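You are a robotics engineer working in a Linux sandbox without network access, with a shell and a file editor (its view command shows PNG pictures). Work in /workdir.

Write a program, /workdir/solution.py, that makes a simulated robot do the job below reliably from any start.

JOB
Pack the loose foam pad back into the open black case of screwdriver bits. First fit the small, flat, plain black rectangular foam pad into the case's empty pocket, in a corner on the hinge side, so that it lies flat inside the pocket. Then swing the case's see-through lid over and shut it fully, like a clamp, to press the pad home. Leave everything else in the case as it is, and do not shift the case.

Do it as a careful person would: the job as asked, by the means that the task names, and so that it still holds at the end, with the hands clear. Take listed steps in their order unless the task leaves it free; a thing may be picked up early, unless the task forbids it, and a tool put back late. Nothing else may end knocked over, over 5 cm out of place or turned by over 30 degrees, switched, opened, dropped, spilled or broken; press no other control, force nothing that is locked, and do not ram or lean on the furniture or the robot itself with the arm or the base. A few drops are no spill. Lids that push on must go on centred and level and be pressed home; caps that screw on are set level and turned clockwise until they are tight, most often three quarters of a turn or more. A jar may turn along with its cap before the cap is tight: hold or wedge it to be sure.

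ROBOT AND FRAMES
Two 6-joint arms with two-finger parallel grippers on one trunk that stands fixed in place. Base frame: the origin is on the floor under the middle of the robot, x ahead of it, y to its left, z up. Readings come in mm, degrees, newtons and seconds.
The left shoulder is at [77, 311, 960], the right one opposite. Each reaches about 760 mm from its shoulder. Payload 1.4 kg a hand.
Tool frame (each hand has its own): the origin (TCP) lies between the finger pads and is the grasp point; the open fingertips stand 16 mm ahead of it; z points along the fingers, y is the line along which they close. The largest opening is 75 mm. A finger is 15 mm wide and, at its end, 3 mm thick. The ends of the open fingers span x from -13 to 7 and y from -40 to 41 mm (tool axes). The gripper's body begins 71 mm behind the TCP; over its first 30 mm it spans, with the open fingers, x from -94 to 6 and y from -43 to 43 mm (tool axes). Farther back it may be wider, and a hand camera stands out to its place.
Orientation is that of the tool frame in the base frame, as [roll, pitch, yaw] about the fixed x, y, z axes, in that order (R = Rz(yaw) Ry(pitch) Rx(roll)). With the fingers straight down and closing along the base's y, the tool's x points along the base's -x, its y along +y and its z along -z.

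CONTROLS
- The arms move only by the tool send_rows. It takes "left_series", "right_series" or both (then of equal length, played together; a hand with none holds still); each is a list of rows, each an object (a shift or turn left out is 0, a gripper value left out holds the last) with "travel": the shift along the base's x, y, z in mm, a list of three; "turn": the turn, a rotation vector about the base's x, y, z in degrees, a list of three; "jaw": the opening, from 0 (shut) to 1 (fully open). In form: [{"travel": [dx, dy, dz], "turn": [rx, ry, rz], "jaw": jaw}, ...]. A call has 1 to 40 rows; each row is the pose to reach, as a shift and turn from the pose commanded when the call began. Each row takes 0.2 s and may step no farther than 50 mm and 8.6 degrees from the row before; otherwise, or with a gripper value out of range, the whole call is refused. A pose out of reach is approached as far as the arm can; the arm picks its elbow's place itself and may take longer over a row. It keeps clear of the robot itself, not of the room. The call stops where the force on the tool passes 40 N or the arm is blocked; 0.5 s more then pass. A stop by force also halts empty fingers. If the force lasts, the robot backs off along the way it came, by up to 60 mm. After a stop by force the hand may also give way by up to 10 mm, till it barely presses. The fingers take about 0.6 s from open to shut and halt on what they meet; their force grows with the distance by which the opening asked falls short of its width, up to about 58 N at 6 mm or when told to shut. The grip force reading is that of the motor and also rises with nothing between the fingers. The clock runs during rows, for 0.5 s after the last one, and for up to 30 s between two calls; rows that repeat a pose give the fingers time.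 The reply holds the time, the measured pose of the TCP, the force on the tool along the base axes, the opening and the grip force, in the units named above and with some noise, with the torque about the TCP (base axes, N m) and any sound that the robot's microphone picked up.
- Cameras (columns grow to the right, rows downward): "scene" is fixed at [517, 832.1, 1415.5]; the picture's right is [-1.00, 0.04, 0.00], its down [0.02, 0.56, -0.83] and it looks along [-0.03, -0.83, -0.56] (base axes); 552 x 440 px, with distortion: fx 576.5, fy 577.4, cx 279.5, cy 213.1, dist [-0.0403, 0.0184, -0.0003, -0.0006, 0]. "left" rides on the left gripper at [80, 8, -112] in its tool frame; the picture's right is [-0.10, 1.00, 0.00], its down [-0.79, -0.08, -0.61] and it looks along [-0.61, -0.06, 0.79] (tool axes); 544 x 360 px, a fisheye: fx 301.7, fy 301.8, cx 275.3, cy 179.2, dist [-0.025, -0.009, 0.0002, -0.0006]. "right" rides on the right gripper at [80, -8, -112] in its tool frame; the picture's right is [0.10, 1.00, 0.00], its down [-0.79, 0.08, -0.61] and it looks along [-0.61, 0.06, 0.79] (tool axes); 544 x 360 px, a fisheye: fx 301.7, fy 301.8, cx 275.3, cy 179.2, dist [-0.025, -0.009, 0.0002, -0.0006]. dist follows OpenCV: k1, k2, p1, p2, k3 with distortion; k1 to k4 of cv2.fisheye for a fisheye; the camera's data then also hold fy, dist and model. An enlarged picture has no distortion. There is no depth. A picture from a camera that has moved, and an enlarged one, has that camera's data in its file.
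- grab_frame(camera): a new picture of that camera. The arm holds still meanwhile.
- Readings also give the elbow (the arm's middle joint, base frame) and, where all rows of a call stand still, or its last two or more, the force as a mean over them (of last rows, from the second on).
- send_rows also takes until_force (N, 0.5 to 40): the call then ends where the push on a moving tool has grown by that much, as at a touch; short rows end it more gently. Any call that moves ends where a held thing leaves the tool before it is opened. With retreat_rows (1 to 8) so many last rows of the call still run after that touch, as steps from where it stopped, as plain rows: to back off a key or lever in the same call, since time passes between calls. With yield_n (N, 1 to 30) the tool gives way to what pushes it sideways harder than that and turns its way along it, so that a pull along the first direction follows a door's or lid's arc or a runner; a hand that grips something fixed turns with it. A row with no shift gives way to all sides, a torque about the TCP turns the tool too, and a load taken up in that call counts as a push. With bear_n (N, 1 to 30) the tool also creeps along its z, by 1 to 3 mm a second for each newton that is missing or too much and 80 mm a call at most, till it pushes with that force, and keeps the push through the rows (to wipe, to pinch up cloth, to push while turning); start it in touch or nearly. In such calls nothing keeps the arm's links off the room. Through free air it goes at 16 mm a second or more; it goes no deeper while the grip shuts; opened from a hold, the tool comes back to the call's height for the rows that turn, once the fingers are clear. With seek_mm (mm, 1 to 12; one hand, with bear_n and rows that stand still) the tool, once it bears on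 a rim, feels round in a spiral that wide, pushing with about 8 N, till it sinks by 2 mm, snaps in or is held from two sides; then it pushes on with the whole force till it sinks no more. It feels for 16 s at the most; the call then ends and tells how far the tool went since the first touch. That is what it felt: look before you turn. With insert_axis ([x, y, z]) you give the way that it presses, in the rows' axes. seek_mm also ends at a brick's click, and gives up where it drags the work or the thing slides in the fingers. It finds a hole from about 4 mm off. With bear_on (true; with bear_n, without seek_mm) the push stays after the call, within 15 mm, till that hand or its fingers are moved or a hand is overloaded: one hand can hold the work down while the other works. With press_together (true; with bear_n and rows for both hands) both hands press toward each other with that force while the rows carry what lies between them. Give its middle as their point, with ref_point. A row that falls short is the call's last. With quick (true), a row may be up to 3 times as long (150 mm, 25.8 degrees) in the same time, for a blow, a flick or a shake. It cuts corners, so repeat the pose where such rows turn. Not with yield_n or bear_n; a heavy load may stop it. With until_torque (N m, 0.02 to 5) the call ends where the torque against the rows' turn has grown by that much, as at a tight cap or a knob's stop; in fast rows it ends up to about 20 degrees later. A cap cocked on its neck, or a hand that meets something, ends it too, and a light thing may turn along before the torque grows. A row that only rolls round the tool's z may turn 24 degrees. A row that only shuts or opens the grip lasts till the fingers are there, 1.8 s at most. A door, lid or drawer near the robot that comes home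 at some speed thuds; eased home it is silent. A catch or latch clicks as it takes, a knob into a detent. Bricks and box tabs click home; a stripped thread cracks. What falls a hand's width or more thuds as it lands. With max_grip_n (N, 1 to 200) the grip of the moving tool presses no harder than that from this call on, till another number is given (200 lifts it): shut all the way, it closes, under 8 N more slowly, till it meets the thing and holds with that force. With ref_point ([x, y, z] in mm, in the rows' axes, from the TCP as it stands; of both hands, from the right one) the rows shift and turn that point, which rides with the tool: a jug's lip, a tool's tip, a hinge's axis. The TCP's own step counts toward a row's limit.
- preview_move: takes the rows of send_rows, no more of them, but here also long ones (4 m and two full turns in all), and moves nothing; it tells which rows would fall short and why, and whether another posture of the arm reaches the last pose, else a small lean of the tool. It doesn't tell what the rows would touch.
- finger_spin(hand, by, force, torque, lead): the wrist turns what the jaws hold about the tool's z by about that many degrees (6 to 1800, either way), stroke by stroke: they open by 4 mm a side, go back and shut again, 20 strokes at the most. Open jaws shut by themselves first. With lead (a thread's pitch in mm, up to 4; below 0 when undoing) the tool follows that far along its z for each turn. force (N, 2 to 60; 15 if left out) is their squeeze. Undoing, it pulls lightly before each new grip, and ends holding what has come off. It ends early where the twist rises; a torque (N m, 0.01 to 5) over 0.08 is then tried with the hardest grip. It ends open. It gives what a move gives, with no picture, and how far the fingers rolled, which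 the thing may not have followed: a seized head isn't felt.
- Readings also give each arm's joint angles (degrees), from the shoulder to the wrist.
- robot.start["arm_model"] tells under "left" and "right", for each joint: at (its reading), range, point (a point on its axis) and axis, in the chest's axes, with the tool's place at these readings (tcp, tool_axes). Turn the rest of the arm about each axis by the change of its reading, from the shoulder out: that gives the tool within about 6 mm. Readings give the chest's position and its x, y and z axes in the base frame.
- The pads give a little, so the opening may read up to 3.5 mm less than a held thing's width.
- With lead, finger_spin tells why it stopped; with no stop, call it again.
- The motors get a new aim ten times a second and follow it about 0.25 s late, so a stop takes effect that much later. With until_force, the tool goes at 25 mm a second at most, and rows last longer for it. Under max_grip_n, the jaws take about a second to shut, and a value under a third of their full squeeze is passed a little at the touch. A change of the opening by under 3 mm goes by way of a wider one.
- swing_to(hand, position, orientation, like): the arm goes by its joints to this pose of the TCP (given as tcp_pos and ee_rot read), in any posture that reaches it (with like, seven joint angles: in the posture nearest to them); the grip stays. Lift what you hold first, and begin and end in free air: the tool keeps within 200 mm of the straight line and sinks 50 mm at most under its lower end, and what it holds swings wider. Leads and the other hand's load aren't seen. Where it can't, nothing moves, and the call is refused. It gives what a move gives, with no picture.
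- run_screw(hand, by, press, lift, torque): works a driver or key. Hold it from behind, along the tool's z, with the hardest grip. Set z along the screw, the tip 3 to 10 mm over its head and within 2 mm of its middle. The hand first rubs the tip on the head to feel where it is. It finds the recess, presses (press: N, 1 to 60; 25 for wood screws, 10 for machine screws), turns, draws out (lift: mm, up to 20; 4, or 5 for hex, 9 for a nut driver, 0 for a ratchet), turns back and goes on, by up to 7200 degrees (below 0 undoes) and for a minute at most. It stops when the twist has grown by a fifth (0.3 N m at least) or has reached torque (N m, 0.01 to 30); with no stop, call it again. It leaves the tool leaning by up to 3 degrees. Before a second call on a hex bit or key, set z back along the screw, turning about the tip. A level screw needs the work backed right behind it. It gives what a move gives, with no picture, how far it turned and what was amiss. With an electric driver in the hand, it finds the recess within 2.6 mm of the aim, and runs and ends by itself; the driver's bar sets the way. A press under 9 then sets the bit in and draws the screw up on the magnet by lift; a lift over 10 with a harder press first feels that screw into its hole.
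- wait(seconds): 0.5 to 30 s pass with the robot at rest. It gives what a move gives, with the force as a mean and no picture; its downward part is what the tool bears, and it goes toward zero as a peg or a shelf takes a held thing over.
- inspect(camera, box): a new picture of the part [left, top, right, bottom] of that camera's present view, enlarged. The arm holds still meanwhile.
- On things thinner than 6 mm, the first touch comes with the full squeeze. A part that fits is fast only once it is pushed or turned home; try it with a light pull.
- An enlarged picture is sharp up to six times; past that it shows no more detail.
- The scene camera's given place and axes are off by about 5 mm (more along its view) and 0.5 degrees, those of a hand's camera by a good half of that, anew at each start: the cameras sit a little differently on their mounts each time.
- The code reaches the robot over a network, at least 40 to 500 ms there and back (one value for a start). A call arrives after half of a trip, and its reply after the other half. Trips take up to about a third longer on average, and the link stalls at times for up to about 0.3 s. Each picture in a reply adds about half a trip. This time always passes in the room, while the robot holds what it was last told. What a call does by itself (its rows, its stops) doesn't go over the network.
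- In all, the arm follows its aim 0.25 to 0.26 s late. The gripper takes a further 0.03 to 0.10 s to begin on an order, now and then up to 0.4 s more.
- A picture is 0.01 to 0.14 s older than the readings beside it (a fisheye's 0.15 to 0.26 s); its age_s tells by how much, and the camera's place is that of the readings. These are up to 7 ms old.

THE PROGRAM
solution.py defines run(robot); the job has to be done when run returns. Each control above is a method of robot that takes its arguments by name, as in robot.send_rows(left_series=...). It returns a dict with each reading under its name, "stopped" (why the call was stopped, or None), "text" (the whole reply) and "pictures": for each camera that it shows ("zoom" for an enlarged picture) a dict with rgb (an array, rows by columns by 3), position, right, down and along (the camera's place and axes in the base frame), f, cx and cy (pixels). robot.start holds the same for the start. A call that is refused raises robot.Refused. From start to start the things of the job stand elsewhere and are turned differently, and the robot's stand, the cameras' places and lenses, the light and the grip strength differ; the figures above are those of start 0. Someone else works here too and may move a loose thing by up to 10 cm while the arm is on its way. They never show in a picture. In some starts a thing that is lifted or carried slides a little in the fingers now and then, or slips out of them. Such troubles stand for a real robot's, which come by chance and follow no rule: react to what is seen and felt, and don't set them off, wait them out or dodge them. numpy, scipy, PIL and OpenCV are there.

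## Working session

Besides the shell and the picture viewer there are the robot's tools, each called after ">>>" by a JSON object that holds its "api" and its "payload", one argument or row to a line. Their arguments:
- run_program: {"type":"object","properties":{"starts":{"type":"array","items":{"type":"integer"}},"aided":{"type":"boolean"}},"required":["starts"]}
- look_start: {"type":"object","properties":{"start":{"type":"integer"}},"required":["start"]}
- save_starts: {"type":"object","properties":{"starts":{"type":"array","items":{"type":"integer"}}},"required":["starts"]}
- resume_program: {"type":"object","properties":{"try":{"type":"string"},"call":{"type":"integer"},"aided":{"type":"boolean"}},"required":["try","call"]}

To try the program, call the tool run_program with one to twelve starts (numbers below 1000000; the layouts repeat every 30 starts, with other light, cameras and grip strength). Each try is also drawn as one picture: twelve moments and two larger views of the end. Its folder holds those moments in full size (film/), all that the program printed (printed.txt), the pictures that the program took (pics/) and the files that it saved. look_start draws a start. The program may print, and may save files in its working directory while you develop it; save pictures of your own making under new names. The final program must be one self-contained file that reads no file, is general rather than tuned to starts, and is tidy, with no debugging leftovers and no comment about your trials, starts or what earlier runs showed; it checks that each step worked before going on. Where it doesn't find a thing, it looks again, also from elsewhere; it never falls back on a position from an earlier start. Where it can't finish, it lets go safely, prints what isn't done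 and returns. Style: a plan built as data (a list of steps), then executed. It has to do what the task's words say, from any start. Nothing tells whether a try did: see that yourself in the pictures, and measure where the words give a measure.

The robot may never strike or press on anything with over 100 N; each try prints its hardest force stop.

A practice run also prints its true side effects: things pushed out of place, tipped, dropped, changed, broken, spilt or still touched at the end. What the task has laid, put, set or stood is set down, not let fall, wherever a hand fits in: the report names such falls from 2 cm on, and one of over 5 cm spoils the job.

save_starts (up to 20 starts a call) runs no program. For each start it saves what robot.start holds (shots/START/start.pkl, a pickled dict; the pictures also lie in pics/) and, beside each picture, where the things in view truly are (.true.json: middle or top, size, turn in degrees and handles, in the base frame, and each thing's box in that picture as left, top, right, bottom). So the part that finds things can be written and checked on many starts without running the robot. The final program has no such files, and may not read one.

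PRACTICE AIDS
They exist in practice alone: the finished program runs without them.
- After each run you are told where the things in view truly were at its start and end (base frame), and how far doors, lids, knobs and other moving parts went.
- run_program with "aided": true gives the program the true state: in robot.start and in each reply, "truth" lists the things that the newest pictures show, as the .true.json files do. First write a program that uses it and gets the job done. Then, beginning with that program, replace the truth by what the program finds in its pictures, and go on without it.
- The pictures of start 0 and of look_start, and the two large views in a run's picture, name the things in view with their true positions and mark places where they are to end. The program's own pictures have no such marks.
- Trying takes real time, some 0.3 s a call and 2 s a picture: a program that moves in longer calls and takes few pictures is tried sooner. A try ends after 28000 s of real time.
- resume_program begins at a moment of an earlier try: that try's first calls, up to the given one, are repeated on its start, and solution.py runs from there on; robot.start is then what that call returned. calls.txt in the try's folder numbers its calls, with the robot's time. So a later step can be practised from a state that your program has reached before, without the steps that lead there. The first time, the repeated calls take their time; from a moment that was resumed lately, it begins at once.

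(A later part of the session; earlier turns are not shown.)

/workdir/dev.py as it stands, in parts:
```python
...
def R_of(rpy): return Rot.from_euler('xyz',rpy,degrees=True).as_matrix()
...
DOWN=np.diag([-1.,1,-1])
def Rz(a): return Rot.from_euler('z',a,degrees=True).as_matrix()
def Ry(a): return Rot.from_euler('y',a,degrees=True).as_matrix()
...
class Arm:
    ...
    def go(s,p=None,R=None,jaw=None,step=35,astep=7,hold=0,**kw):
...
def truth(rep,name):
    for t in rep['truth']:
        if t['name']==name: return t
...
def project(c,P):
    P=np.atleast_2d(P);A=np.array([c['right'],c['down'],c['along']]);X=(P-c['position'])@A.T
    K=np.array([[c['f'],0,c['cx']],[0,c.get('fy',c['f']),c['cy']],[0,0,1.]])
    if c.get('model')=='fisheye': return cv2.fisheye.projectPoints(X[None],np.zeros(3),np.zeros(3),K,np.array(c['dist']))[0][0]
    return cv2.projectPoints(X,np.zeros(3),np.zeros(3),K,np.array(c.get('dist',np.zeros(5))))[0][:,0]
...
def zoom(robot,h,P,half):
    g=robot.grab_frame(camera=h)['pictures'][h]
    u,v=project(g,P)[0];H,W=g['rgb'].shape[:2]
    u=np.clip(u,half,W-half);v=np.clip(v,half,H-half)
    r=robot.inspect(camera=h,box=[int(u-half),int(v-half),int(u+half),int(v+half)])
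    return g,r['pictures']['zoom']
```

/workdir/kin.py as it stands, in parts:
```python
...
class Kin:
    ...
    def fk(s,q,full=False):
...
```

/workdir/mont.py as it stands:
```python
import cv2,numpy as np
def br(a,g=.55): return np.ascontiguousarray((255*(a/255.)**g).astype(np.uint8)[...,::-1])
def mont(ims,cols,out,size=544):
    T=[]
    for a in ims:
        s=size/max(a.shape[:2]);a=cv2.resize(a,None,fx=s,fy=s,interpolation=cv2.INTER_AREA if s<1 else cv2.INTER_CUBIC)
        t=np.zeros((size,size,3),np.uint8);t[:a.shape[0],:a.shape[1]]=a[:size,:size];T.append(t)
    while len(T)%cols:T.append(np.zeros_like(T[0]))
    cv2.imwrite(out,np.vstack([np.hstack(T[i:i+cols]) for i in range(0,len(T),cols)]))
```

View /workdir/pics/a.png

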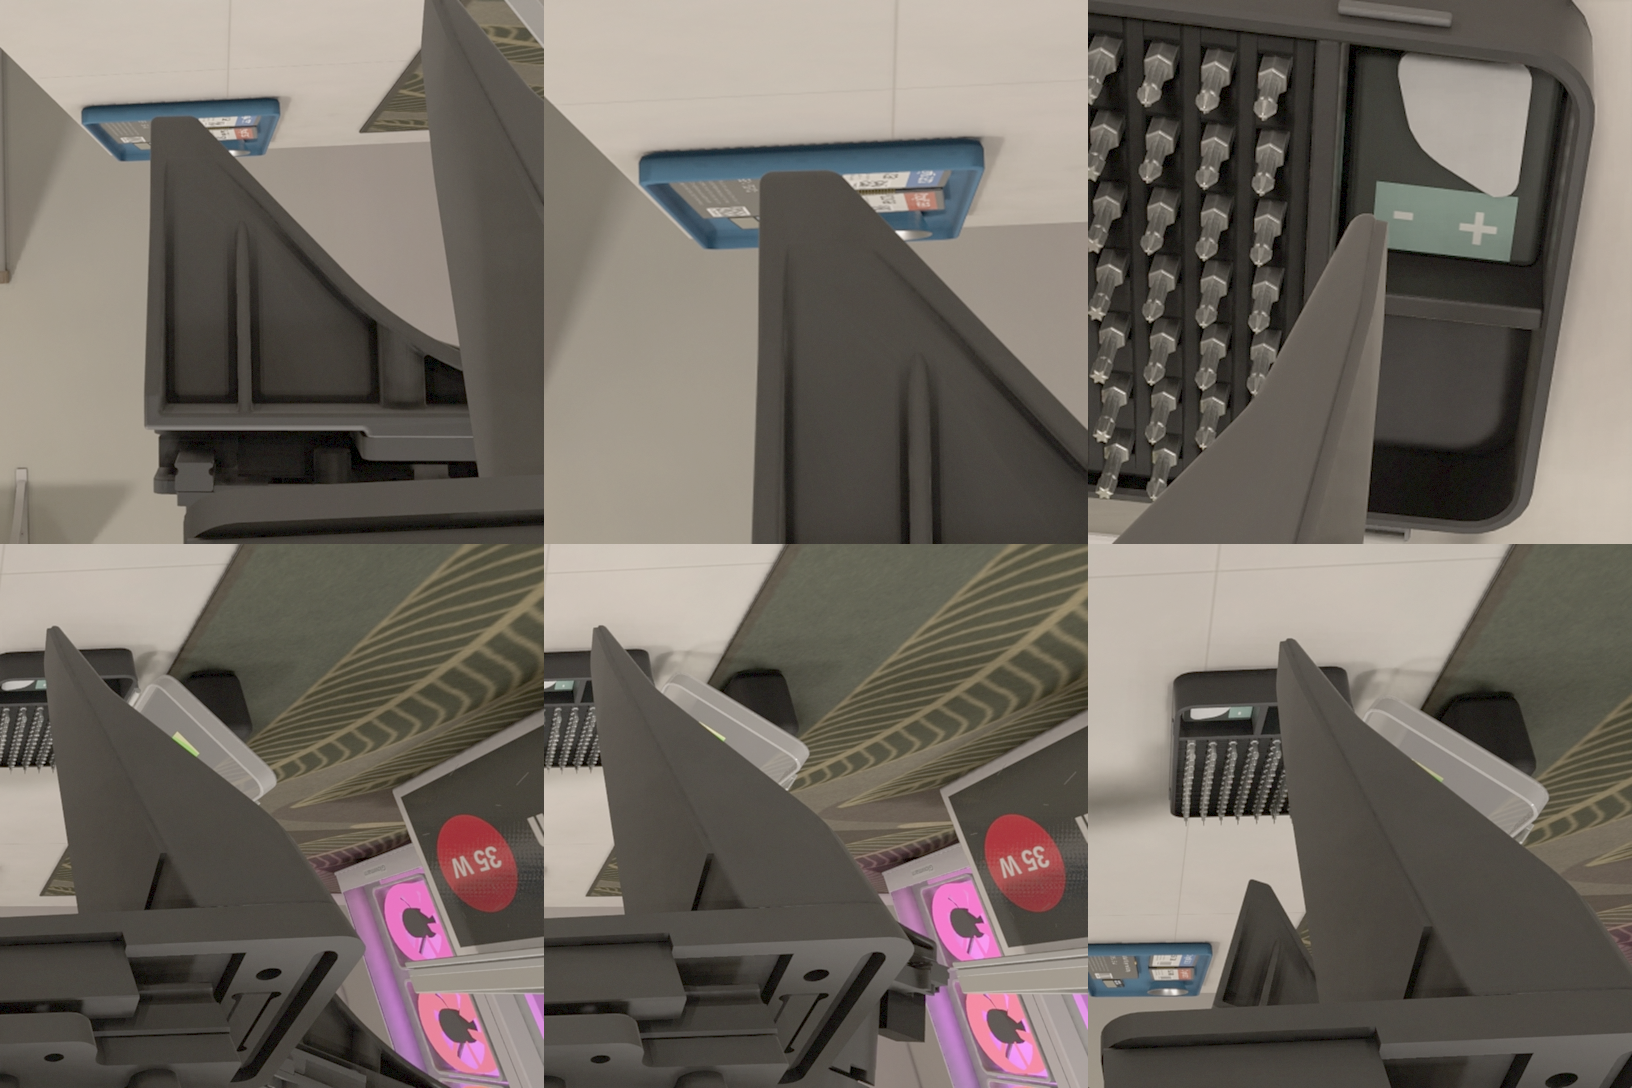

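```bash
cd /workdir; cat > solution.py <<'E'
import sys; sys.path.insert(0,'/workdir')
from dev import *
def run(robot):
    pk=np.array(truth(robot.start,'bit case pocket')['top']);log=[]
    log.append(('s',None,*zoom(robot,'scene',pk+[30,-40,45],55)))
    B=Arm(robot,'left');A=Arm(robot,'right')
    if pk[0]<500:
        B.go([400,250,900],Rz(-70)@Ry(-20)@DOWN)
        B.go(pk+[50,95,105],Rz(-90)@Ry(-40)@DOWN,hold=3)
        log.append(('side',B.last,*zoom(robot,'left',pk+[30,0,45],90)))
        B.go([380,250,900],Rz(-70)@Ry(-20)@DOWN)
        A.go(pk+[-60,-60,120],Ry(-10)@DOWN,hold=3)
        log.append(('front',A.last,*zoom(robot,'right',pk+[30,-60,45],130)))
    pickle.dump(log,open('log.pkl','wb'))
E
```

```text
(no output)
```

>>> {"api": "run_program", "payload": {
  "starts": [0,19],
  "aided": true
}}

```text
start 0: the program ran to its end; ended at 1 s after 2 calls; force stops 0; side effects: none; picture: runs/008_start0/film.png
truly, at the start (base frame, mm): foam pad middle [560.0, 192.0, 724.0], turned -134.0 degrees; bit case pocket top [592.0, -40.0, 723.0], turned -90.0 degrees; bit case lid middle [657.0, -100.0, 778.0], turned to 123.8 degrees (shut 0.0, open 180.0); blue brush middle [420.0, 563.0, 723.0], turned -82.0 degrees; plastic spudger middle [460.0, 560.0, 722.0], turned -94.0 degrees; alcohol pad middle [540.0, 550.0, 734.0], turned -90.0 degrees; microfibre cloth middle [474.0, 748.0, 721.0]; small opening pick middle [540.0, -39.0, 733.0], turned -90.0 degrees; bit magnetiser middle [547.0, -40.0, 727.0], turned -90.0 degrees; bit case middle [571.0, -110.0, 731.0], turned -90.0 degrees; power adapter middle [675.0, -100.0, 749.0], turned 0.0 degrees
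truly, at the end (base frame, mm): foam pad middle [560.0, 192.0, 724.0], turned -134.0 degrees; bit case pocket top [592.0, -40.0, 723.0], turned -90.0 degrees; bit case lid middle [657.0, -100.0, 778.0], turned to 123.8 degrees (shut 0.0, open 180.0); blue brush middle [420.0, 563.0, 723.0], turned -82.0 degrees; plastic spudger middle [460.0, 560.0, 722.0], turned -94.0 degrees; alcohol pad middle [540.0, 550.0, 734.0], turned -90.0 degrees; square bit middle [533.0, -147.0, 737.0], turned -90.0 degrees; square bit middle [533.0, -155.0, 737.0], turned -90.0 degrees; square bit middle [533.0, -139.0, 737.0], turned -90.0 degrees; flat bit middle [533.0, -163.0, 737.0], turned -90.0 degrees; hex bit middle [533.0, -131.0, 737.0], turned -90.0 degrees; flat bit middle [533.0, -171.0, 737.0], turned -90.0 degrees; hex bit middle [533.0, -123.0, 737.0], turned -90.0 degrees; hex bit middle [533.0, -115.0, 737.0], turned -90.0 degrees; star bit middle [533.0, -107.0, 737.0], turned -90.0 degrees; star bit middle [533.0, -99.0, 737.0], turned -90.0 degrees
truly, parts that move: bit case lid turns from 0 (shut) to 180 (open) degrees: 123.8 at the start, 123.8 to 123.8 on the way, 123.8 at the end

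start 19: the program ran to its end; ended at 12 s after 10 calls; force stops 0; side effects: none; picture: runs/008_start19/film.png
truly, at the start (base frame, mm): foam pad middle [478.0, 260.0, 724.0], turned 80.0 degrees; bit case pocket top [492.0, 10.0, 723.0], turned -90.0 degrees; bit case lid middle [557.0, -50.0, 778.0], turned to 123.8 degrees (shut 0.0, open 180.0); blue brush middle [320.0, 613.0, 723.0], turned -82.0 degrees; bit case middle [471.0, -60.0, 731.0], turned -90.0 degrees; plastic spudger middle [360.0, 610.0, 722.0], turned -94.0 degrees; small opening pick middle [440.0, 11.0, 733.0], turned -90.0 degrees; bit magnetiser middle [447.0, 10.0, 727.0], turned -90.0 degrees; alcohol pad middle [440.0, 600.0, 734.0], turned -90.0 degrees; power adapter middle [575.0, -50.0, 749.0], turned 0.0 degrees; microfibre cloth middle [374.0, 798.0, 721.0]
truly, at the end (base frame, mm): foam pad middle [478.0, 260.0, 724.0], turned 80.0 degrees; bit case pocket top [492.0, 10.0, 723.0], turned -90.0 degrees; bit case lid middle [557.0, -50.0, 778.0], turned to 123.8 degrees (shut 0.0, open 180.0); star bit middle [433.0, -49.0, 737.0], turned -90.0 degrees; star bit middle [433.0, -57.0, 737.0], turned -90.0 degrees; star bit middle [433.0, -41.0, 737.0], turned -90.0 degrees; hex bit middle [433.0, -65.0, 737.0], turned -90.0 degrees; star bit middle [445.0, -49.0, 737.0], turned -90.0 degrees; star bit middle [445.0, -57.0, 737.0], turned -90.0 degrees; star bit middle [445.0, -41.0, 737.0], turned -90.0 degrees; cross bit middle [433.0, -33.0, 737.0], turned -90.0 degrees; hex bit middle [445.0, -65.0, 737.0], turned -90.0 degrees; hex bit middle [433.0, -73.0, 737.0], turned -90.0 degrees; cross bit middle [445.0, -33.0, 737.0], turned -90.0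 degrees; hex bit middle [445.0, -73.0, 737.0], turned -90.0 degrees; cross bit middle [433.0, -25.0, 737.0], turned -90.0 degrees
truly, parts that move: bit case lid turns from 0 (shut) to 180 (open) degrees: 123.8 at the start, 123.8 to 123.8 on the way, 123.8 at the end
```

```bash
cd /workdir; cat > t7.py <<'E'
import pickle,glob
from mont import *
from dev import *
fs=sorted(glob.glob('runs/*/log.pkl'))[-2:];T=[]
for f,pk in zip(fs,([592,-40,723],[492,10,723])):
  for l in pickle.load(open(f,'rb')):
    a=br(l[3]['rgb'],.7);a=cv2.resize(a,None,fx=1.5,fy=1.5,interpolation=cv2.INTER_CUBIC)
    if l[0]=='s':
      piv=np.array(pk)+[27,0,19];an=np.radians(123.8);d=np.array([-np.cos(an),0,np.sin(an)]);n=np.array([np.sin(an),0,np.cos(an)])
      for y in(20,-140):
        P=[piv+d*a_+n*b_+[0,y,0] for a_,b_ in[(2,0),(97,0),(97,18),(2,18)]]
        cv2.polylines(a,[(project(l[3],np.array(P))*1.5).astype(np.int32)],True,(0,0,255))
      P=np.array(pk)+[[-70,20,19],[25,20,19],[25,-140,19],[-70,-140,19]]
      cv2.polylines(a,[(project(l[3],np.array(P))*1.5).astype(np.int32)],True,(0,0,255))
    T.append(a)
mont(T,2,'pics/a.png',816)
E
python3 t7.py
```

```text
(no output)
```

View /workdir/pics/a.png

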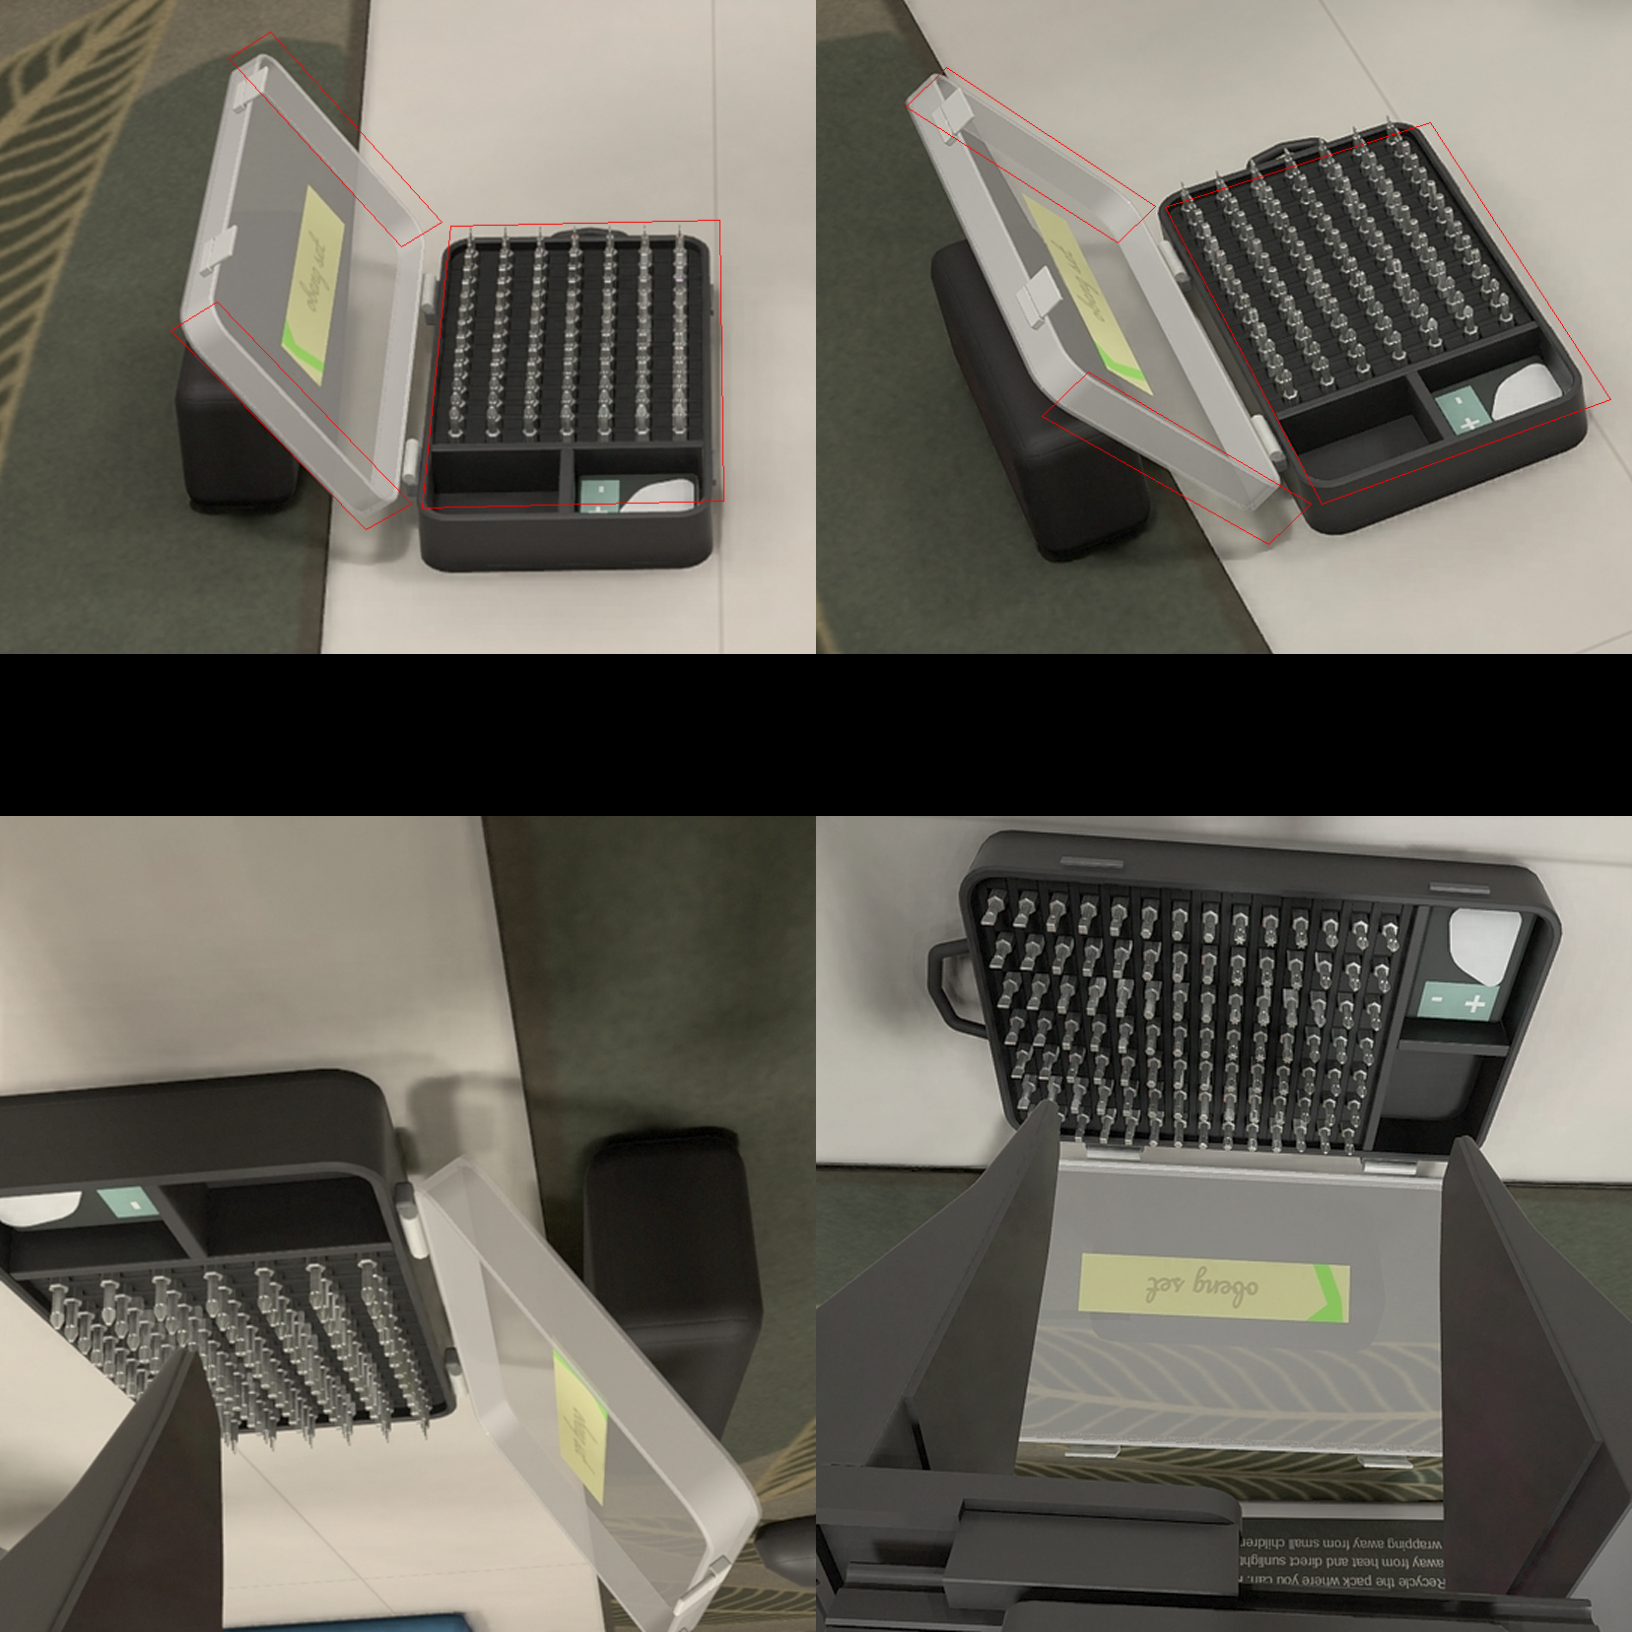

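```bash
cd /workdir; cat > t6.py <<'E'
from dev import *
np.set_printoptions(precision=2,suppress=True,linewidth=200)
log=pickle.load(open('runs/005_start1/log.pkl','rb'))
s=pickle.load(open('shots/1/start.pkl','rb'));K=Kin(s,'right')
D=[]
for j,q,m,r,pic in log:
    qr=np.array(r['right_joint angles'])[K.idx];p,R=K.fk(qr)
    D.append(np.r_[p-r['right_tcp_pos'],Rot.from_matrix(R@R_of(r['right_ee_rot']).T).as_rotvec(degrees=True),qr-m])
    if j<3: print(j,'%.2f'%q[j],qr,r['right_tcp_pos'],r['right_ee_rot'],r['right_elbow'])
print(np.mean(D,0),np.std(D,0))
E
python3 t6.py
```

```text
0 31.25 [ 31.3  54.5  66.6  35.4 103.9  28.3] [528.0, -38.3, 801.7] [-179.6, 27.0, -179.8] [261.3, -176.7, 1111.8]
0 31.65 [ 31.5  54.5  66.7  34.8 103.8  28.2] [528.8, -35.5, 802.1] [-180.0, 27.4, -179.6] [256.3, -176.3, 1112.2]
0 31.85 [ 31.7  54.5  66.7  34.8 103.8  28.2] [527.8, -33.8, 802.2] [-180.0, 27.4, -179.4] [261.6, -175.9, 1113.9]
0 32.05 [ 31.7  54.5  66.7  34.9 103.5  28.2] [527.4, -32.8, 802.0] [179.8, 27.3, -179.4] [261.6, -175.9, 1113.9]
0 32.25 [ 32.1  54.7  66.3  35.  103.7  28.2] [526.6, -29.6, 802.7] [179.8, 27.5, -179.0] [257.1, -175.6, 1113.6]
0 32.45 [ 32.1  54.7  66.1  35.2 103.6  28.2] [526.2, -29.6, 802.4] [179.9, 27.3, -178.9] [258.5, -174.3, 1112.1]
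0 31.65 [ 31.8  54.7  66.5  34.5 103.6  28. ] [528.6, -31.7, 801.6] [179.7, 27.6, -179.2] [261.1, -173.1, 1114.6]
0 30.85 [ 31.1  54.8  66.3  35.  103.7  28.1] [530.8, -38.1, 801.6] [180.0, 27.3, -179.9] [261.9, -176.9, 1114.7]
0 30.45 [ 30.7  54.8  66.2  35.  103.6  28. ] [533.1, -41.5, 801.5] [180.0, 27.3, 179.8] [264.8, -179.8, 1112.8]
0 30.05 [ 30.2  54.9  66.2  35.1 103.5  28. ] [535.2, -45.6, 801.6] [179.9, 27.3, 179.2] [263.4, -181.7, 1112.1]
0 29.85 [ 30.   54.9  66.1  35.1 103.5  28. ] [536.3, -46.9, 801.5] [179.9, 27.2, 179.1] [267.8, -180.3, 1111.1]
0 29.65 [ 29.9  54.9  66.1  35.  103.5  28. ] [536.7, -47.4, 801.5] [179.9, 27.3, 179.0] [264.8, -181.7, 1115.6]
0 29.45 [ 29.6  54.9  66.1  35.  103.5  27.9] [537.9, -49.8, 801.4] [179.9, 27.3, 178.8] [262.7, -182.0, 1113.3]
0 29.25 [ 29.5  54.8  66.4  34.6 103.5  28. ] [538.7, -50.7, 801.1] [179.8, 27.5, 178.5] [265.6, -182.1, 1111.4]
0 30.85 [ 30.5  54.9  66.1  35.2 103.5  28. ] [533.2, -43.0, 801.6] [-180.0, 27.2, 179.7] [264.4, -178.9, 1113.1]
1 55.77 [ 30.6  55.   66.   35.2 103.5  28. ] [533.0, -42.3, 800.6] [-180.0, 27.1, 179.8] [263.1, -180.3, 1113.2]
1 56.17 [ 30.6  55.1  66.2  34.7 103.5  28. ] [533.9, -41.5, 799.3] [179.8, 27.4, 179.7] [264.3, -180.0, 1109.9]
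1 56.37 [ 30.6  55.6  66.2  35.  103.5  27.9] [531.3, -43.2, 794.5] [-179.7, 26.6, 179.9] [266.3, -178.8, 1110.4]
1 56.57 [ 30.6  55.7  66.2  34.8 103.5  27.9] [531.9, -43.0, 794.0] [-179.7, 26.7, 179.9] [266.3, -178.8, 1110.4]
1 56.77 [ 30.6  56.3  66.   35.2 103.6  28. ] [529.9, -43.8, 789.2] [-179.2, 26.1, -179.9] [266.8, -176.8, 1104.4]
1 56.97 [ 30.6  56.2  66.1  35.  103.6  28. ] [530.1, -43.6, 789.3] [-179.3, 26.2, 180.0] [266.8, -176.8, 1104.4]
1 56.17 [ 30.7  56.3  66.   35.2 103.6  27.9] [529.9, -43.6, 789.5] [-179.2, 26.1, -179.8] [266.8, -176.8, 1104.4]
1 55.37 [ 30.6  56.2  66.1  35.1 103.6  28. ] [530.2, -43.3, 789.6] [-179.3, 26.2, -179.9] [266.8, -176.8, 1104.4]
1 54.97 [ 30.7  55.8  66.2  34.8 103.5  27.9] [531.6, -42.4, 793.3] [-179.6, 26.7, -179.9] [262.9, -181.0, 1106.5]
1 54.57 [ 30.7  55.8  65.9  35.4 103.6  27.9] [531.0, -42.9, 794.1] [-179.5, 26.5, -179.9] [262.9, -181.0, 1106.5]
1 54.37 [ 30.7  55.4  66.   35.  103.6  27.9] [532.7, -41.8, 797.2] [-179.8, 27.0, 179.9] [263.5, -179.8, 1111.8]
1 54.17 [ 30.7  55.4  66.   35.  103.6  27.9] [532.9, -41.7, 797.5] [-179.9, 27.0, 179.9] [263.5, -179.8, 1111.8]
1 53.97 [ 30.7  55.4  65.7  35.5 103.6  27.9] [532.6, -41.8, 798.6] [-179.8, 26.9, 180.0] [263.5, -179.8, 1111.8]
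1 53.77 [ 30.7  54.8  65.9  35.  103.5  27.9] [534.6, -40.1, 803.9] [179.7, 27.6, 179.8] [260.4, -180.0, 1110.2]
1 55.37 [ 30.7  54.9  65.7  35.4 103.6  27.9] [533.8, -40.9, 803.0] [179.9, 27.4, 179.9] [260.4, -180.0, 1110.2]
2 66.52 [ 30.7  54.8  66.5  34.9 103.6  27.9] [532.3, -42.1, 800.5] [-179.9, 27.2, 179.9] [260.4, -180.0, 1110.2]
2 67.12 [ 30.7  54.9  66.7  35.4 103.6  27.9] [529.5, -43.7, 798.6] [-179.5, 26.6, -179.9] [260.4, -180.0, 1110.2]
2 67.42 [ 30.7  54.8  67.3  35.  103.6  27.9] [527.8, -44.8, 795.6] [-179.4, 26.3, -179.8] [260.4, -180.0, 1110.2]
2 67.72 [ 30.7  54.8  67.6  34.9 103.6  27.9] [527.2, -45.3, 794.7] [-179.3, 26.3, -179.8] [260.4, -180.0, 1110.2]
2 68.02 [ 30.7  54.9  67.7  35.2 103.7  27.9] [524.9, -46.4, 792.7] [-178.9, 25.8, -179.6] [263.9, -179.3, 1111.6]
2 68.32 [ 30.7  54.8  68.3  34.9 103.7  27.9] [523.6, -46.7, 791.4] [-178.8, 25.7, -179.6] [263.6, -179.3, 1114.7]
2 67.12 [ 30.7  55.   67.1  35.4 103.6  27.9] [526.6, -45.0, 794.6] [-179.2, 26.1, -179.7] [263.3, -180.4, 1110.7]
2 65.92 [ 30.7  55.   66.5  35.  103.5  27.9] [530.9, -42.3, 798.1] [-179.8, 26.9, -180.0] [263.3, -180.4, 1110.7]
2 65.32 [ 30.7  55.1  65.4  35.3 103.6  27.9] [534.8, -39.9, 802.9] [179.8, 27.5, 179.8] [263.3, -180.4, 1110.7]
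2 64.72 [ 30.8  55.1  65.2  35.3 103.5  27.9] [535.7, -38.8, 804.0] [179.7, 27.7, 179.8] [263.3, -180.4, 1110.7]
2 64.42 [ 30.7  55.2  64.6  35.4 103.5  27.9] [538.3, -37.5, 806.9] [179.4, 28.1, 179.7] [263.3, -180.4, 1110.7]
2 64.12 [ 30.7  55.1  64.2  35.  103.5  27.9] [540.8, -35.9, 809.4] [178.9, 28.7, 179.5] [263.3, -180.4, 1110.7]
2 63.82 [ 30.7  55.2  64.1  35.1 103.5  27.9] [541.0, -35.7, 809.4] [178.9, 28.7, 179.5] [265.5, -177.3, 1113.1]
2 63.52 [ 30.7  55.2  63.7  35.3 103.4  28. ] [542.3, -35.0, 811.2] [178.7, 28.8, 179.3] [265.5, -177.3, 1113.1]
2 65.92 [ 30.7  55.1  65.4  35.3 103.5  27.9] [534.5, -39.3, 802.7] [179.8, 27.5, 179.9] [266.1, -179.3, 1111.3]
[ 0.08 -0.2  -0.03 -0.   -0.01 -0.01 -0.02 -0.01  0.03 -0.03  0.   -0.02] [0.26 0.28 0.29 0.04 0.05 0.05 0.03 0.05 0.1  0.08 0.05 0.04]
```

```bash
cd /workdir; cat > solution.py <<'E'
import sys; sys.path.insert(0,'/workdir')
from dev import *
np.set_printoptions(precision=1,suppress=True,linewidth=200)
def run(robot):
    pk=np.array(truth(robot.start,'bit case pocket')['top'])
    A=Arm(robot,'right');K=Kin(robot.start,'right');log=[]
    R0=Ry(-24)@DOWN;p0=pk+[-5,0,52]
    A.go(p0+[-30,0,70],R0,hold=2);A.go(p0,R0,hold=2)
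    def rec(tag,pic=True):
        z=robot.inspect(camera='right',box=[150,0,370,220])['pictures']['zoom'] if pic else None
        log.append((tag,A.p.copy(),A.last,z))
    for i in range(6): A.go(p0);rec('zero',i%2)
    for i in range(6): A.go(p0+[0,8,20]);A.go(p0,step=5,hold=1);rec('again',i%2)
    for i in range(6): A.go(p0+[0,-8,20]);A.go(p0,step=5,hold=1);rec('again2',i%2)
    for i in range(16): A.go(p0+[0,.5*i,0]);rec('y',i%2)
    for i in range(24): A.go(p0+[0,7.5-.5*i,0]);rec('-y',i%2)
    for i in range(12): A.go(p0+[.5*i,-4,0]);rec('x',i%2)
    for i in range(16): A.go(p0+[5.5-.5*i,-4,0]);rec('-x',i%2)
    for i in range(12): A.go(p0+[-2,-4,-.5*i]);rec('-z',i%2)
    pickle.dump(log,open('log.pkl','wb'))
E
```

```text
(no output)
```

>>> {"api": "run_program", "payload": {
  "starts": [11],
  "aided": true
}}

```text
start 11: the program ran to its end; ended at 111 s after 161 calls; force stops 0; side effects: none; picture: runs/009_start11/film.png
truly, at the start (base frame, mm): foam pad middle [459.0, 183.0, 724.0], turned -20.0 degrees; bit case pocket top [542.0, -40.0, 723.0], turned -90.0 degrees; bit case lid middle [607.0, -100.0, 778.0], turned to 123.8 degrees (shut 0.0, open 180.0); small opening pick middle [490.0, -39.0, 733.0], turned -90.0 degrees; blue brush middle [370.0, 563.0, 723.0], turned -82.0 degrees; bit magnetiser middle [497.0, -40.0, 727.0], turned -90.0 degrees; bit case middle [521.0, -110.0, 731.0], turned -90.0 degrees; plastic spudger middle [410.0, 560.0, 722.0], turned -94.0 degrees; alcohol pad middle [490.0, 550.0, 734.0], turned -90.0 degrees; power adapter middle [625.0, -100.0, 749.0], turned 0.0 degrees; microfibre cloth middle [424.0, 748.0, 721.0]
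truly, at the end (base frame, mm): foam pad middle [459.0, 183.0, 724.0], turned -20.0 degrees; bit case pocket top [542.0, -40.0, 723.0], turned -90.0 degrees; bit case lid middle [607.0, -100.0, 778.0], turned to 123.8 degrees (shut 0.0, open 180.0); cross bit middle [532.0, -67.0, 737.0], turned -90.0 degrees; cross bit middle [520.0, -67.0, 737.0], turned -90.0 degrees; cross bit middle [544.0, -67.0, 737.0], turned -90.0 degrees; cross bit middle [532.0, -75.0, 737.0], turned -90.0 degrees; cross bit middle [508.0, -67.0, 737.0], turned -90.0 degrees; cross bit middle [520.0, -75.0, 737.0], turned -90.0 degrees; cross bit middle [556.0, -67.0, 737.0], turned -90.0 degrees; cross bit middle [544.0, -75.0, 737.0], turned -90.0 degrees; bit magnetiser middle [497.0, -40.0, 727.0], turned -90.0 degrees; cross bit middle [508.0, -75.0, 737.0], turned -90.0 degrees; cross bit middle [556.0, -75.0, 737.0], turned -90.0 degrees; cross bit middle [532.0, -83.0, 737.0], turned -90.0 degrees; small opening pick middle [490.0, -39.0, 733.0], turned -90.0 degrees
truly, parts that move: bit case lid turns from 0 (shut) to 180 (open) degrees: 123.8 at the start, 123.8 to 123.8 on the way, 123.8 at the end; laptop lid turns from 0 (shut) to 130 (open) degrees: -0 at the start, -0 to -0 on the way, -0 at the end
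```

```bash
cd /workdir; cat > t8.py <<'E'
import pickle,glob
from dev import *
np.set_printoptions(precision=1,suppress=True,linewidth=200)
f=sorted(glob.glob('runs/*/log.pkl'))[-1];print(f)
for tag,p,r,z in pickle.load(open(f,'rb')): print(tag,p-[537,-40,775],np.array(r['right_tcp_pos'])-[537,-40,775],np.delete(r['right_joint angles'],2))
E
python3 t8.py
```

```text
runs/009_start11/log.pkl
zero [0. 0. 0.] [-2.5 -0.3  3.6] [ 30.2  60.6  59.7  38.9 102.1  28.2]
zero [0. 0. 0.] [-2.4 -0.3  3.6] [ 30.2  60.6  59.7  38.9 102.1  28.2]
zero [0. 0. 0.] [-2.4 -0.3  3.6] [ 30.2  60.6  59.7  38.9 102.1  28.2]
zero [0. 0. 0.] [-2.3 -0.3  3.6] [ 30.2  60.6  59.7  38.9 102.1  28.2]
zero [0. 0. 0.] [-2.3 -0.3  3.7] [ 30.2  60.6  59.7  38.9 102.1  28.2]
zero [0. 0. 0.] [-2.2 -0.2  3.7] [ 30.2  60.7  59.6  38.9 102.1  28.2]
again [0. 0. 0.] [1.1 2.2 6.7] [ 30.3  60.7  58.9  38.9 102.1  28.2]
again [0. 0. 0.] [1.1 1.7 6. ] [ 30.2  60.7  59.1  38.7 102.1  28.1]
again [0. 0. 0.] [1.2 2.3 6.5] [ 30.3  60.7  59.   38.8 102.1  28.2]
again [0. 0. 0.] [1.1 2.2 6.1] [ 30.3  60.7  59.1  38.7 102.1  28.2]
again [0. 0. 0.] [1.  3.1 6.7] [ 30.4  60.7  59.   38.7 102.1  28.3]
again [0. 0. 0.] [0.5 2.5 6.5] [ 30.3  60.7  59.   38.8 102.1  28.2]
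again2 [0. 0. 0.] [ 1.1 -3.   5.5] [ 29.8  60.6  59.5  38.8 101.9  27.5]
again2 [0. 0. 0.] [ 0.6 -2.4  4.2] [ 29.9  60.7  59.4  38.8 101.9  27.5]
again2 [0. 0. 0.] [ 0.2 -2.3  5.5] [ 29.9  60.4  59.7  38.7 101.8  27.5]
again2 [0. 0. 0.] [-0.1 -2.7  4.5] [ 29.9  60.7  59.4  39.  101.8  27.4]
again2 [0. 0. 0.] [ 0.2 -2.   4.7] [ 29.9  60.7  59.4  38.9 101.8  27.4]
again2 [0. 0. 0.] [ 1.9 -1.1  7.7] [ 29.9  60.3  59.5  38.6 101.8  27.5]
y [0. 0. 0.] [ 1.9 -1.1  7.7] [ 29.9  60.3  59.5  38.6 101.8  27.5]
y [0.  0.5 0. ] [ 1.9 -1.   7.7] [ 29.9  60.3  59.5  38.6 101.8  27.5]
y [0. 1. 0.] [ 1.5 -0.6  7.2] [ 29.9  60.4  59.5  38.6 101.8  27.5]
y [0.  1.5 0. ] [ 1.4 -0.6  7. ] [ 30.   60.4  59.5  38.6 101.8  27.5]
y [0. 2. 0.] [0.9 0.4 5.2] [ 30.1  60.7  59.3  38.6 101.8  27.6]
y [0.  2.5 0. ] [1.2 0.6 5.1] [ 30.1  60.8  59.2  38.7 101.8  27.6]
y [0. 3. 0.] [1.2 0.7 5.2] [ 30.1  60.8  59.2  38.7 101.8  27.6]
y [0.  3.5 0. ] [1.2 2.4 4.3] [ 30.2  61.   58.8  38.7 101.8  27.8]
y [0. 4. 0.] [1.4 2.7 4.3] [ 30.2  61.1  58.7  38.7 101.8  27.8]
y [0.  4.5 0. ] [1.4 2.8 4.3] [ 30.2  61.1  58.7  38.7 101.8  27.8]
y [0. 5. 0.] [1.7 3.3 3.9] [ 30.3  61.4  58.2  38.9 101.8  27.8]
y [0.  5.5 0. ] [1.2 4.3 4. ] [ 30.4  61.5  58.1  39.  101.8  28. ]
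y [0. 6. 0.] [1.3 4.4 4.2] [ 30.4  61.4  58.1  39.  101.8  28. ]
y [0.  6.5 0. ] [2.  5.3 4.4] [ 30.4  61.7  57.6  39.3 101.8  28. ]
y [0. 7. 0.] [1.6 6.5 4.4] [ 30.6  61.7  57.6  39.3 101.8  28.1]
y [0.  7.5 0. ] [1.6 6.5 4.3] [ 30.6  61.7  57.6  39.3 101.8  28.1]
-y [0.  7.5 0. ] [1.6 6.6 4.3] [ 30.6  61.7  57.6  39.3 101.8  28.1]
-y [0. 7. 0.] [1.6 6.6 4.3] [ 30.6  61.7  57.6  39.3 101.8  28.1]
-y [0.  6.5 0. ] [1.7 6.5 4.3] [ 30.5  61.7  57.5  39.3 101.8  28.1]
-y [0. 6. 0.] [1.7 6.5 4.3] [ 30.5  61.7  57.5  39.3 101.8  28.1]
-y [0.  5.5 0. ] [2.3 5.2 4.2] [ 30.4  61.7  57.6  39.2 101.8  28.1]
-y [0. 5. 0.] [1.8 6.  4.2] [ 30.5  61.6  57.6  39.2 101.8  28.1]
-y [0.  4.5 0. ] [1.8 6.  4.1] [ 30.5  61.7  57.7  39.2 101.8  28.1]
-y [0. 4. 0.] [0.8 5.2 3.2] [ 30.5  61.6  58.   39.1 101.8  28.1]
-y [0.  3.5 0. ] [0.9 4.8 3. ] [ 30.4  61.6  58.   39.1 101.8  28.1]
-y [0. 3. 0.] [1.2 4.7 2.9] [ 30.4  61.6  58.   39.1 101.8  28.1]
-y [0.  2.5 0. ] [1.5 3.7 3.2] [ 30.3  61.6  58.   39.1 101.8  28.1]
-y [0. 2. 0.] [1.3 4.  3.1] [ 30.3  61.6  58.   39.1 101.8  28.1]
-y [0.  1.5 0. ] [0.5 3.2 1.4] [ 30.3  61.6  58.4  38.9 101.8  28.1]
-y [0. 1. 0.] [0.4 3.3 1.3] [ 30.3  61.6  58.3  38.9 101.8  28.1]
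-y [0.  0.5 0. ] [0.  2.5 0.4] [ 30.3  61.5  58.7  38.8 101.8  28.1]
-y [0. 0. 0.] [-0.2  2.4  0. ] [ 30.3  61.6  58.7  38.8 101.8  28.1]
-y [ 0.  -0.5  0. ] [-1.7  1.3 -2.4] [ 30.3  61.5  59.4  38.4 101.8  28.1]
-y [ 0. -1.  0.] [-1.8  1.2 -2.5] [ 30.2  61.5  59.4  38.4 101.8  28.1]
-y [ 0.  -1.5  0. ] [-2.3  0.7 -3.2] [ 30.2  61.5  59.6  38.3 101.8  28.1]
-y [ 0. -2.  0.] [-2.3 -0.2 -3.6] [ 30.2  61.5  59.7  38.3 101.8  28. ]
-y [ 0.  -2.5  0. ] [-2.2 -0.3 -3.7] [ 30.1  61.5  59.7  38.3 101.8  28. ]
-y [ 0. -3.  0.] [-2.1 -0.4 -3.6] [ 30.1  61.5  59.7  38.3 101.8  28. ]
-y [ 0.  -3.5  0. ] [-2.7 -1.7 -4.6] [ 30.   61.4  60.1  38.1 101.8  27.9]
-y [ 0. -4.  0.] [-2.7 -1.7 -4.7] [ 30.   61.4  60.1  38.1 101.8  27.9]
x [ 0. -4.  0.] [-2.7 -1.7 -4.6] [ 30.   61.4  60.1  38.1 101.8  27.9]
x [ 0.5 -4.   0. ] [-2.4 -2.2 -4.4] [ 30.   61.4  60.   38.1 101.8  27.8]
x [ 1. -4.  0.] [-2.5 -2.4 -4.6] [ 30.   61.4  60.   38.1 101.8  27.8]
x [ 1.5 -4.   0. ] [-2.5 -2.4 -4.6] [ 30.   61.4  60.   38.1 101.8  27.8]
x [ 2. -4.  0.] [-1.9 -2.5 -4.4] [ 29.9  61.5  59.8  38.2 101.8  27.8]
x [ 2.5 -4.   0. ] [-1.9 -2.5 -4.3] [ 29.9  61.5  59.8  38.2 101.8  27.8]
x [ 3. -4.  0.] [-1.1 -2.4 -4. ] [ 29.9  61.5  59.7  38.3 101.8  27.7]
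x [ 3.5 -4.   0. ] [ 0.4 -1.7 -2.1] [ 29.9  61.6  59.2  38.4 101.8  27.7]
x [ 4. -4.  0.] [ 1.2 -2.9 -2. ] [ 29.7  61.6  59.2  38.4 101.8  27.6]
x [ 4.5 -4.   0. ] [ 1.2 -2.9 -2. ] [ 29.7  61.6  59.2  38.4 101.8  27.6]
x [ 5. -4.  0.] [ 2.3 -3.1 -1. ] [ 29.7  61.6  58.9  38.5 101.8  27.5]
x [ 5.5 -4.   0. ] [ 3.8 -2.1  1. ] [ 29.7  61.7  58.3  38.8 101.8  27.5]
-x [ 5.5 -4.   0. ] [ 3.9 -2.1  1.2] [ 29.7  61.7  58.3  38.8 101.8  27.5]
-x [ 5. -4.  0.] [ 4.  -2.2  1.2] [ 29.7  61.7  58.3  38.8 101.8  27.5]
-x [ 4.5 -4.   0. ] [ 3.9 -2.1  1.4] [ 29.7  61.6  58.4  38.7 101.8  27.5]
-x [ 4. -4.  0.] [ 3.9 -2.2  1.3] [ 29.7  61.6  58.4  38.7 101.8  27.5]
-x [ 3.5 -4.   0. ] [ 3.7 -2.4  1.2] [ 29.6  61.6  58.5  38.6 101.8  27.5]
-x [ 3. -4.  0.] [ 2.5 -2.8 -0.5] [ 29.7  61.5  58.9  38.5 101.8  27.5]
-x [ 2.5 -4.   0. ] [ 2.5 -2.9 -0.6] [ 29.7  61.5  58.9  38.5 101.8  27.5]
-x [ 2. -4.  0.] [ 1.7 -3.4 -1.3] [ 29.7  61.5  59.2  38.4 101.8  27.5]
-x [ 1.5 -4.   0. ] [-0.1 -4.2 -3.3] [ 29.7  61.4  59.7  38.1 101.8  27.5]
-x [ 1. -4.  0.] [-0.1 -4.2 -3.4] [ 29.7  61.4  59.7  38.1 101.8  27.5]
-x [ 0.5 -4.   0. ] [-1.6 -4.1 -4.9] [ 29.8  61.3  60.2  37.9 101.8  27.5]
-x [ 0. -4.  0.] [-1.5 -5.  -5.6] [ 29.7  61.3  60.4  37.9 101.8  27.5]
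-x [-0.5 -4.   0. ] [-2.2 -4.4 -5.6] [ 29.8  61.4  60.4  37.9 101.8  27.5]
-x [-1. -4.  0.] [-2.2 -4.3 -5.5] [ 29.8  61.4  60.4  37.9 101.8  27.5]
-x [-1.5 -4.   0. ] [-3.3 -4.1 -6.1] [ 29.9  61.3  60.6  37.8 101.8  27.5]
-x [-2. -4.  0.] [-2.9 -4.9 -6.1] [ 29.8  61.3  60.6  37.8 101.8  27.5]
-z [-2. -4.  0.] [-2.9 -4.9 -6.1] [ 29.8  61.3  60.6  37.8 101.8  27.5]
-z [-2.  -4.  -0.5] [-4.3 -6.  -7.7] [ 29.8  61.1  61.2  37.5 101.8  27.5]
-z [-2. -4. -1.] [-4.4 -5.7 -7.6] [ 29.8  61.1  61.2  37.5 101.8  27.5]
-z [-2.  -4.  -1.5] [-4.3 -5.5 -7.6] [ 29.8  61.1  61.2  37.4 101.8  27.5]
-z [-2. -4. -2.] [-4.2 -5.5 -7.6] [ 29.8  61.1  61.2  37.4 101.8  27.5]
-z [-2.  -4.  -2.5] [-3.8 -5.2 -7.6] [ 29.8  61.1  61.2  37.4 101.8  27.5]
-z [-2. -4. -3.] [-3.8 -5.1 -7.5] [ 29.8  61.1  61.2  37.4 101.8  27.5]
-z [-2.  -4.  -3.5] [-3.8 -5.1 -7.5] [ 29.8  61.1  61.2  37.4 101.8  27.5]
-z [-2. -4. -4.] [-3.5 -4.7 -8. ] [ 29.8  61.1  61.4  37.1 101.8  27.5]
-z [-2.  -4.  -4.5] [-3.3 -4.7 -7.8] [ 29.8  61.1  61.4  37.  101.8  27.5]
-z [-2. -4. -5.] [-3.5 -4.4 -7.7] [ 29.8  61.1  61.4  37.  101.8  27.5]
-z [-2.  -4.  -5.5] [-3.7 -4.6 -8.9] [ 29.8  61.   61.8  36.6 101.8  27.5]
```

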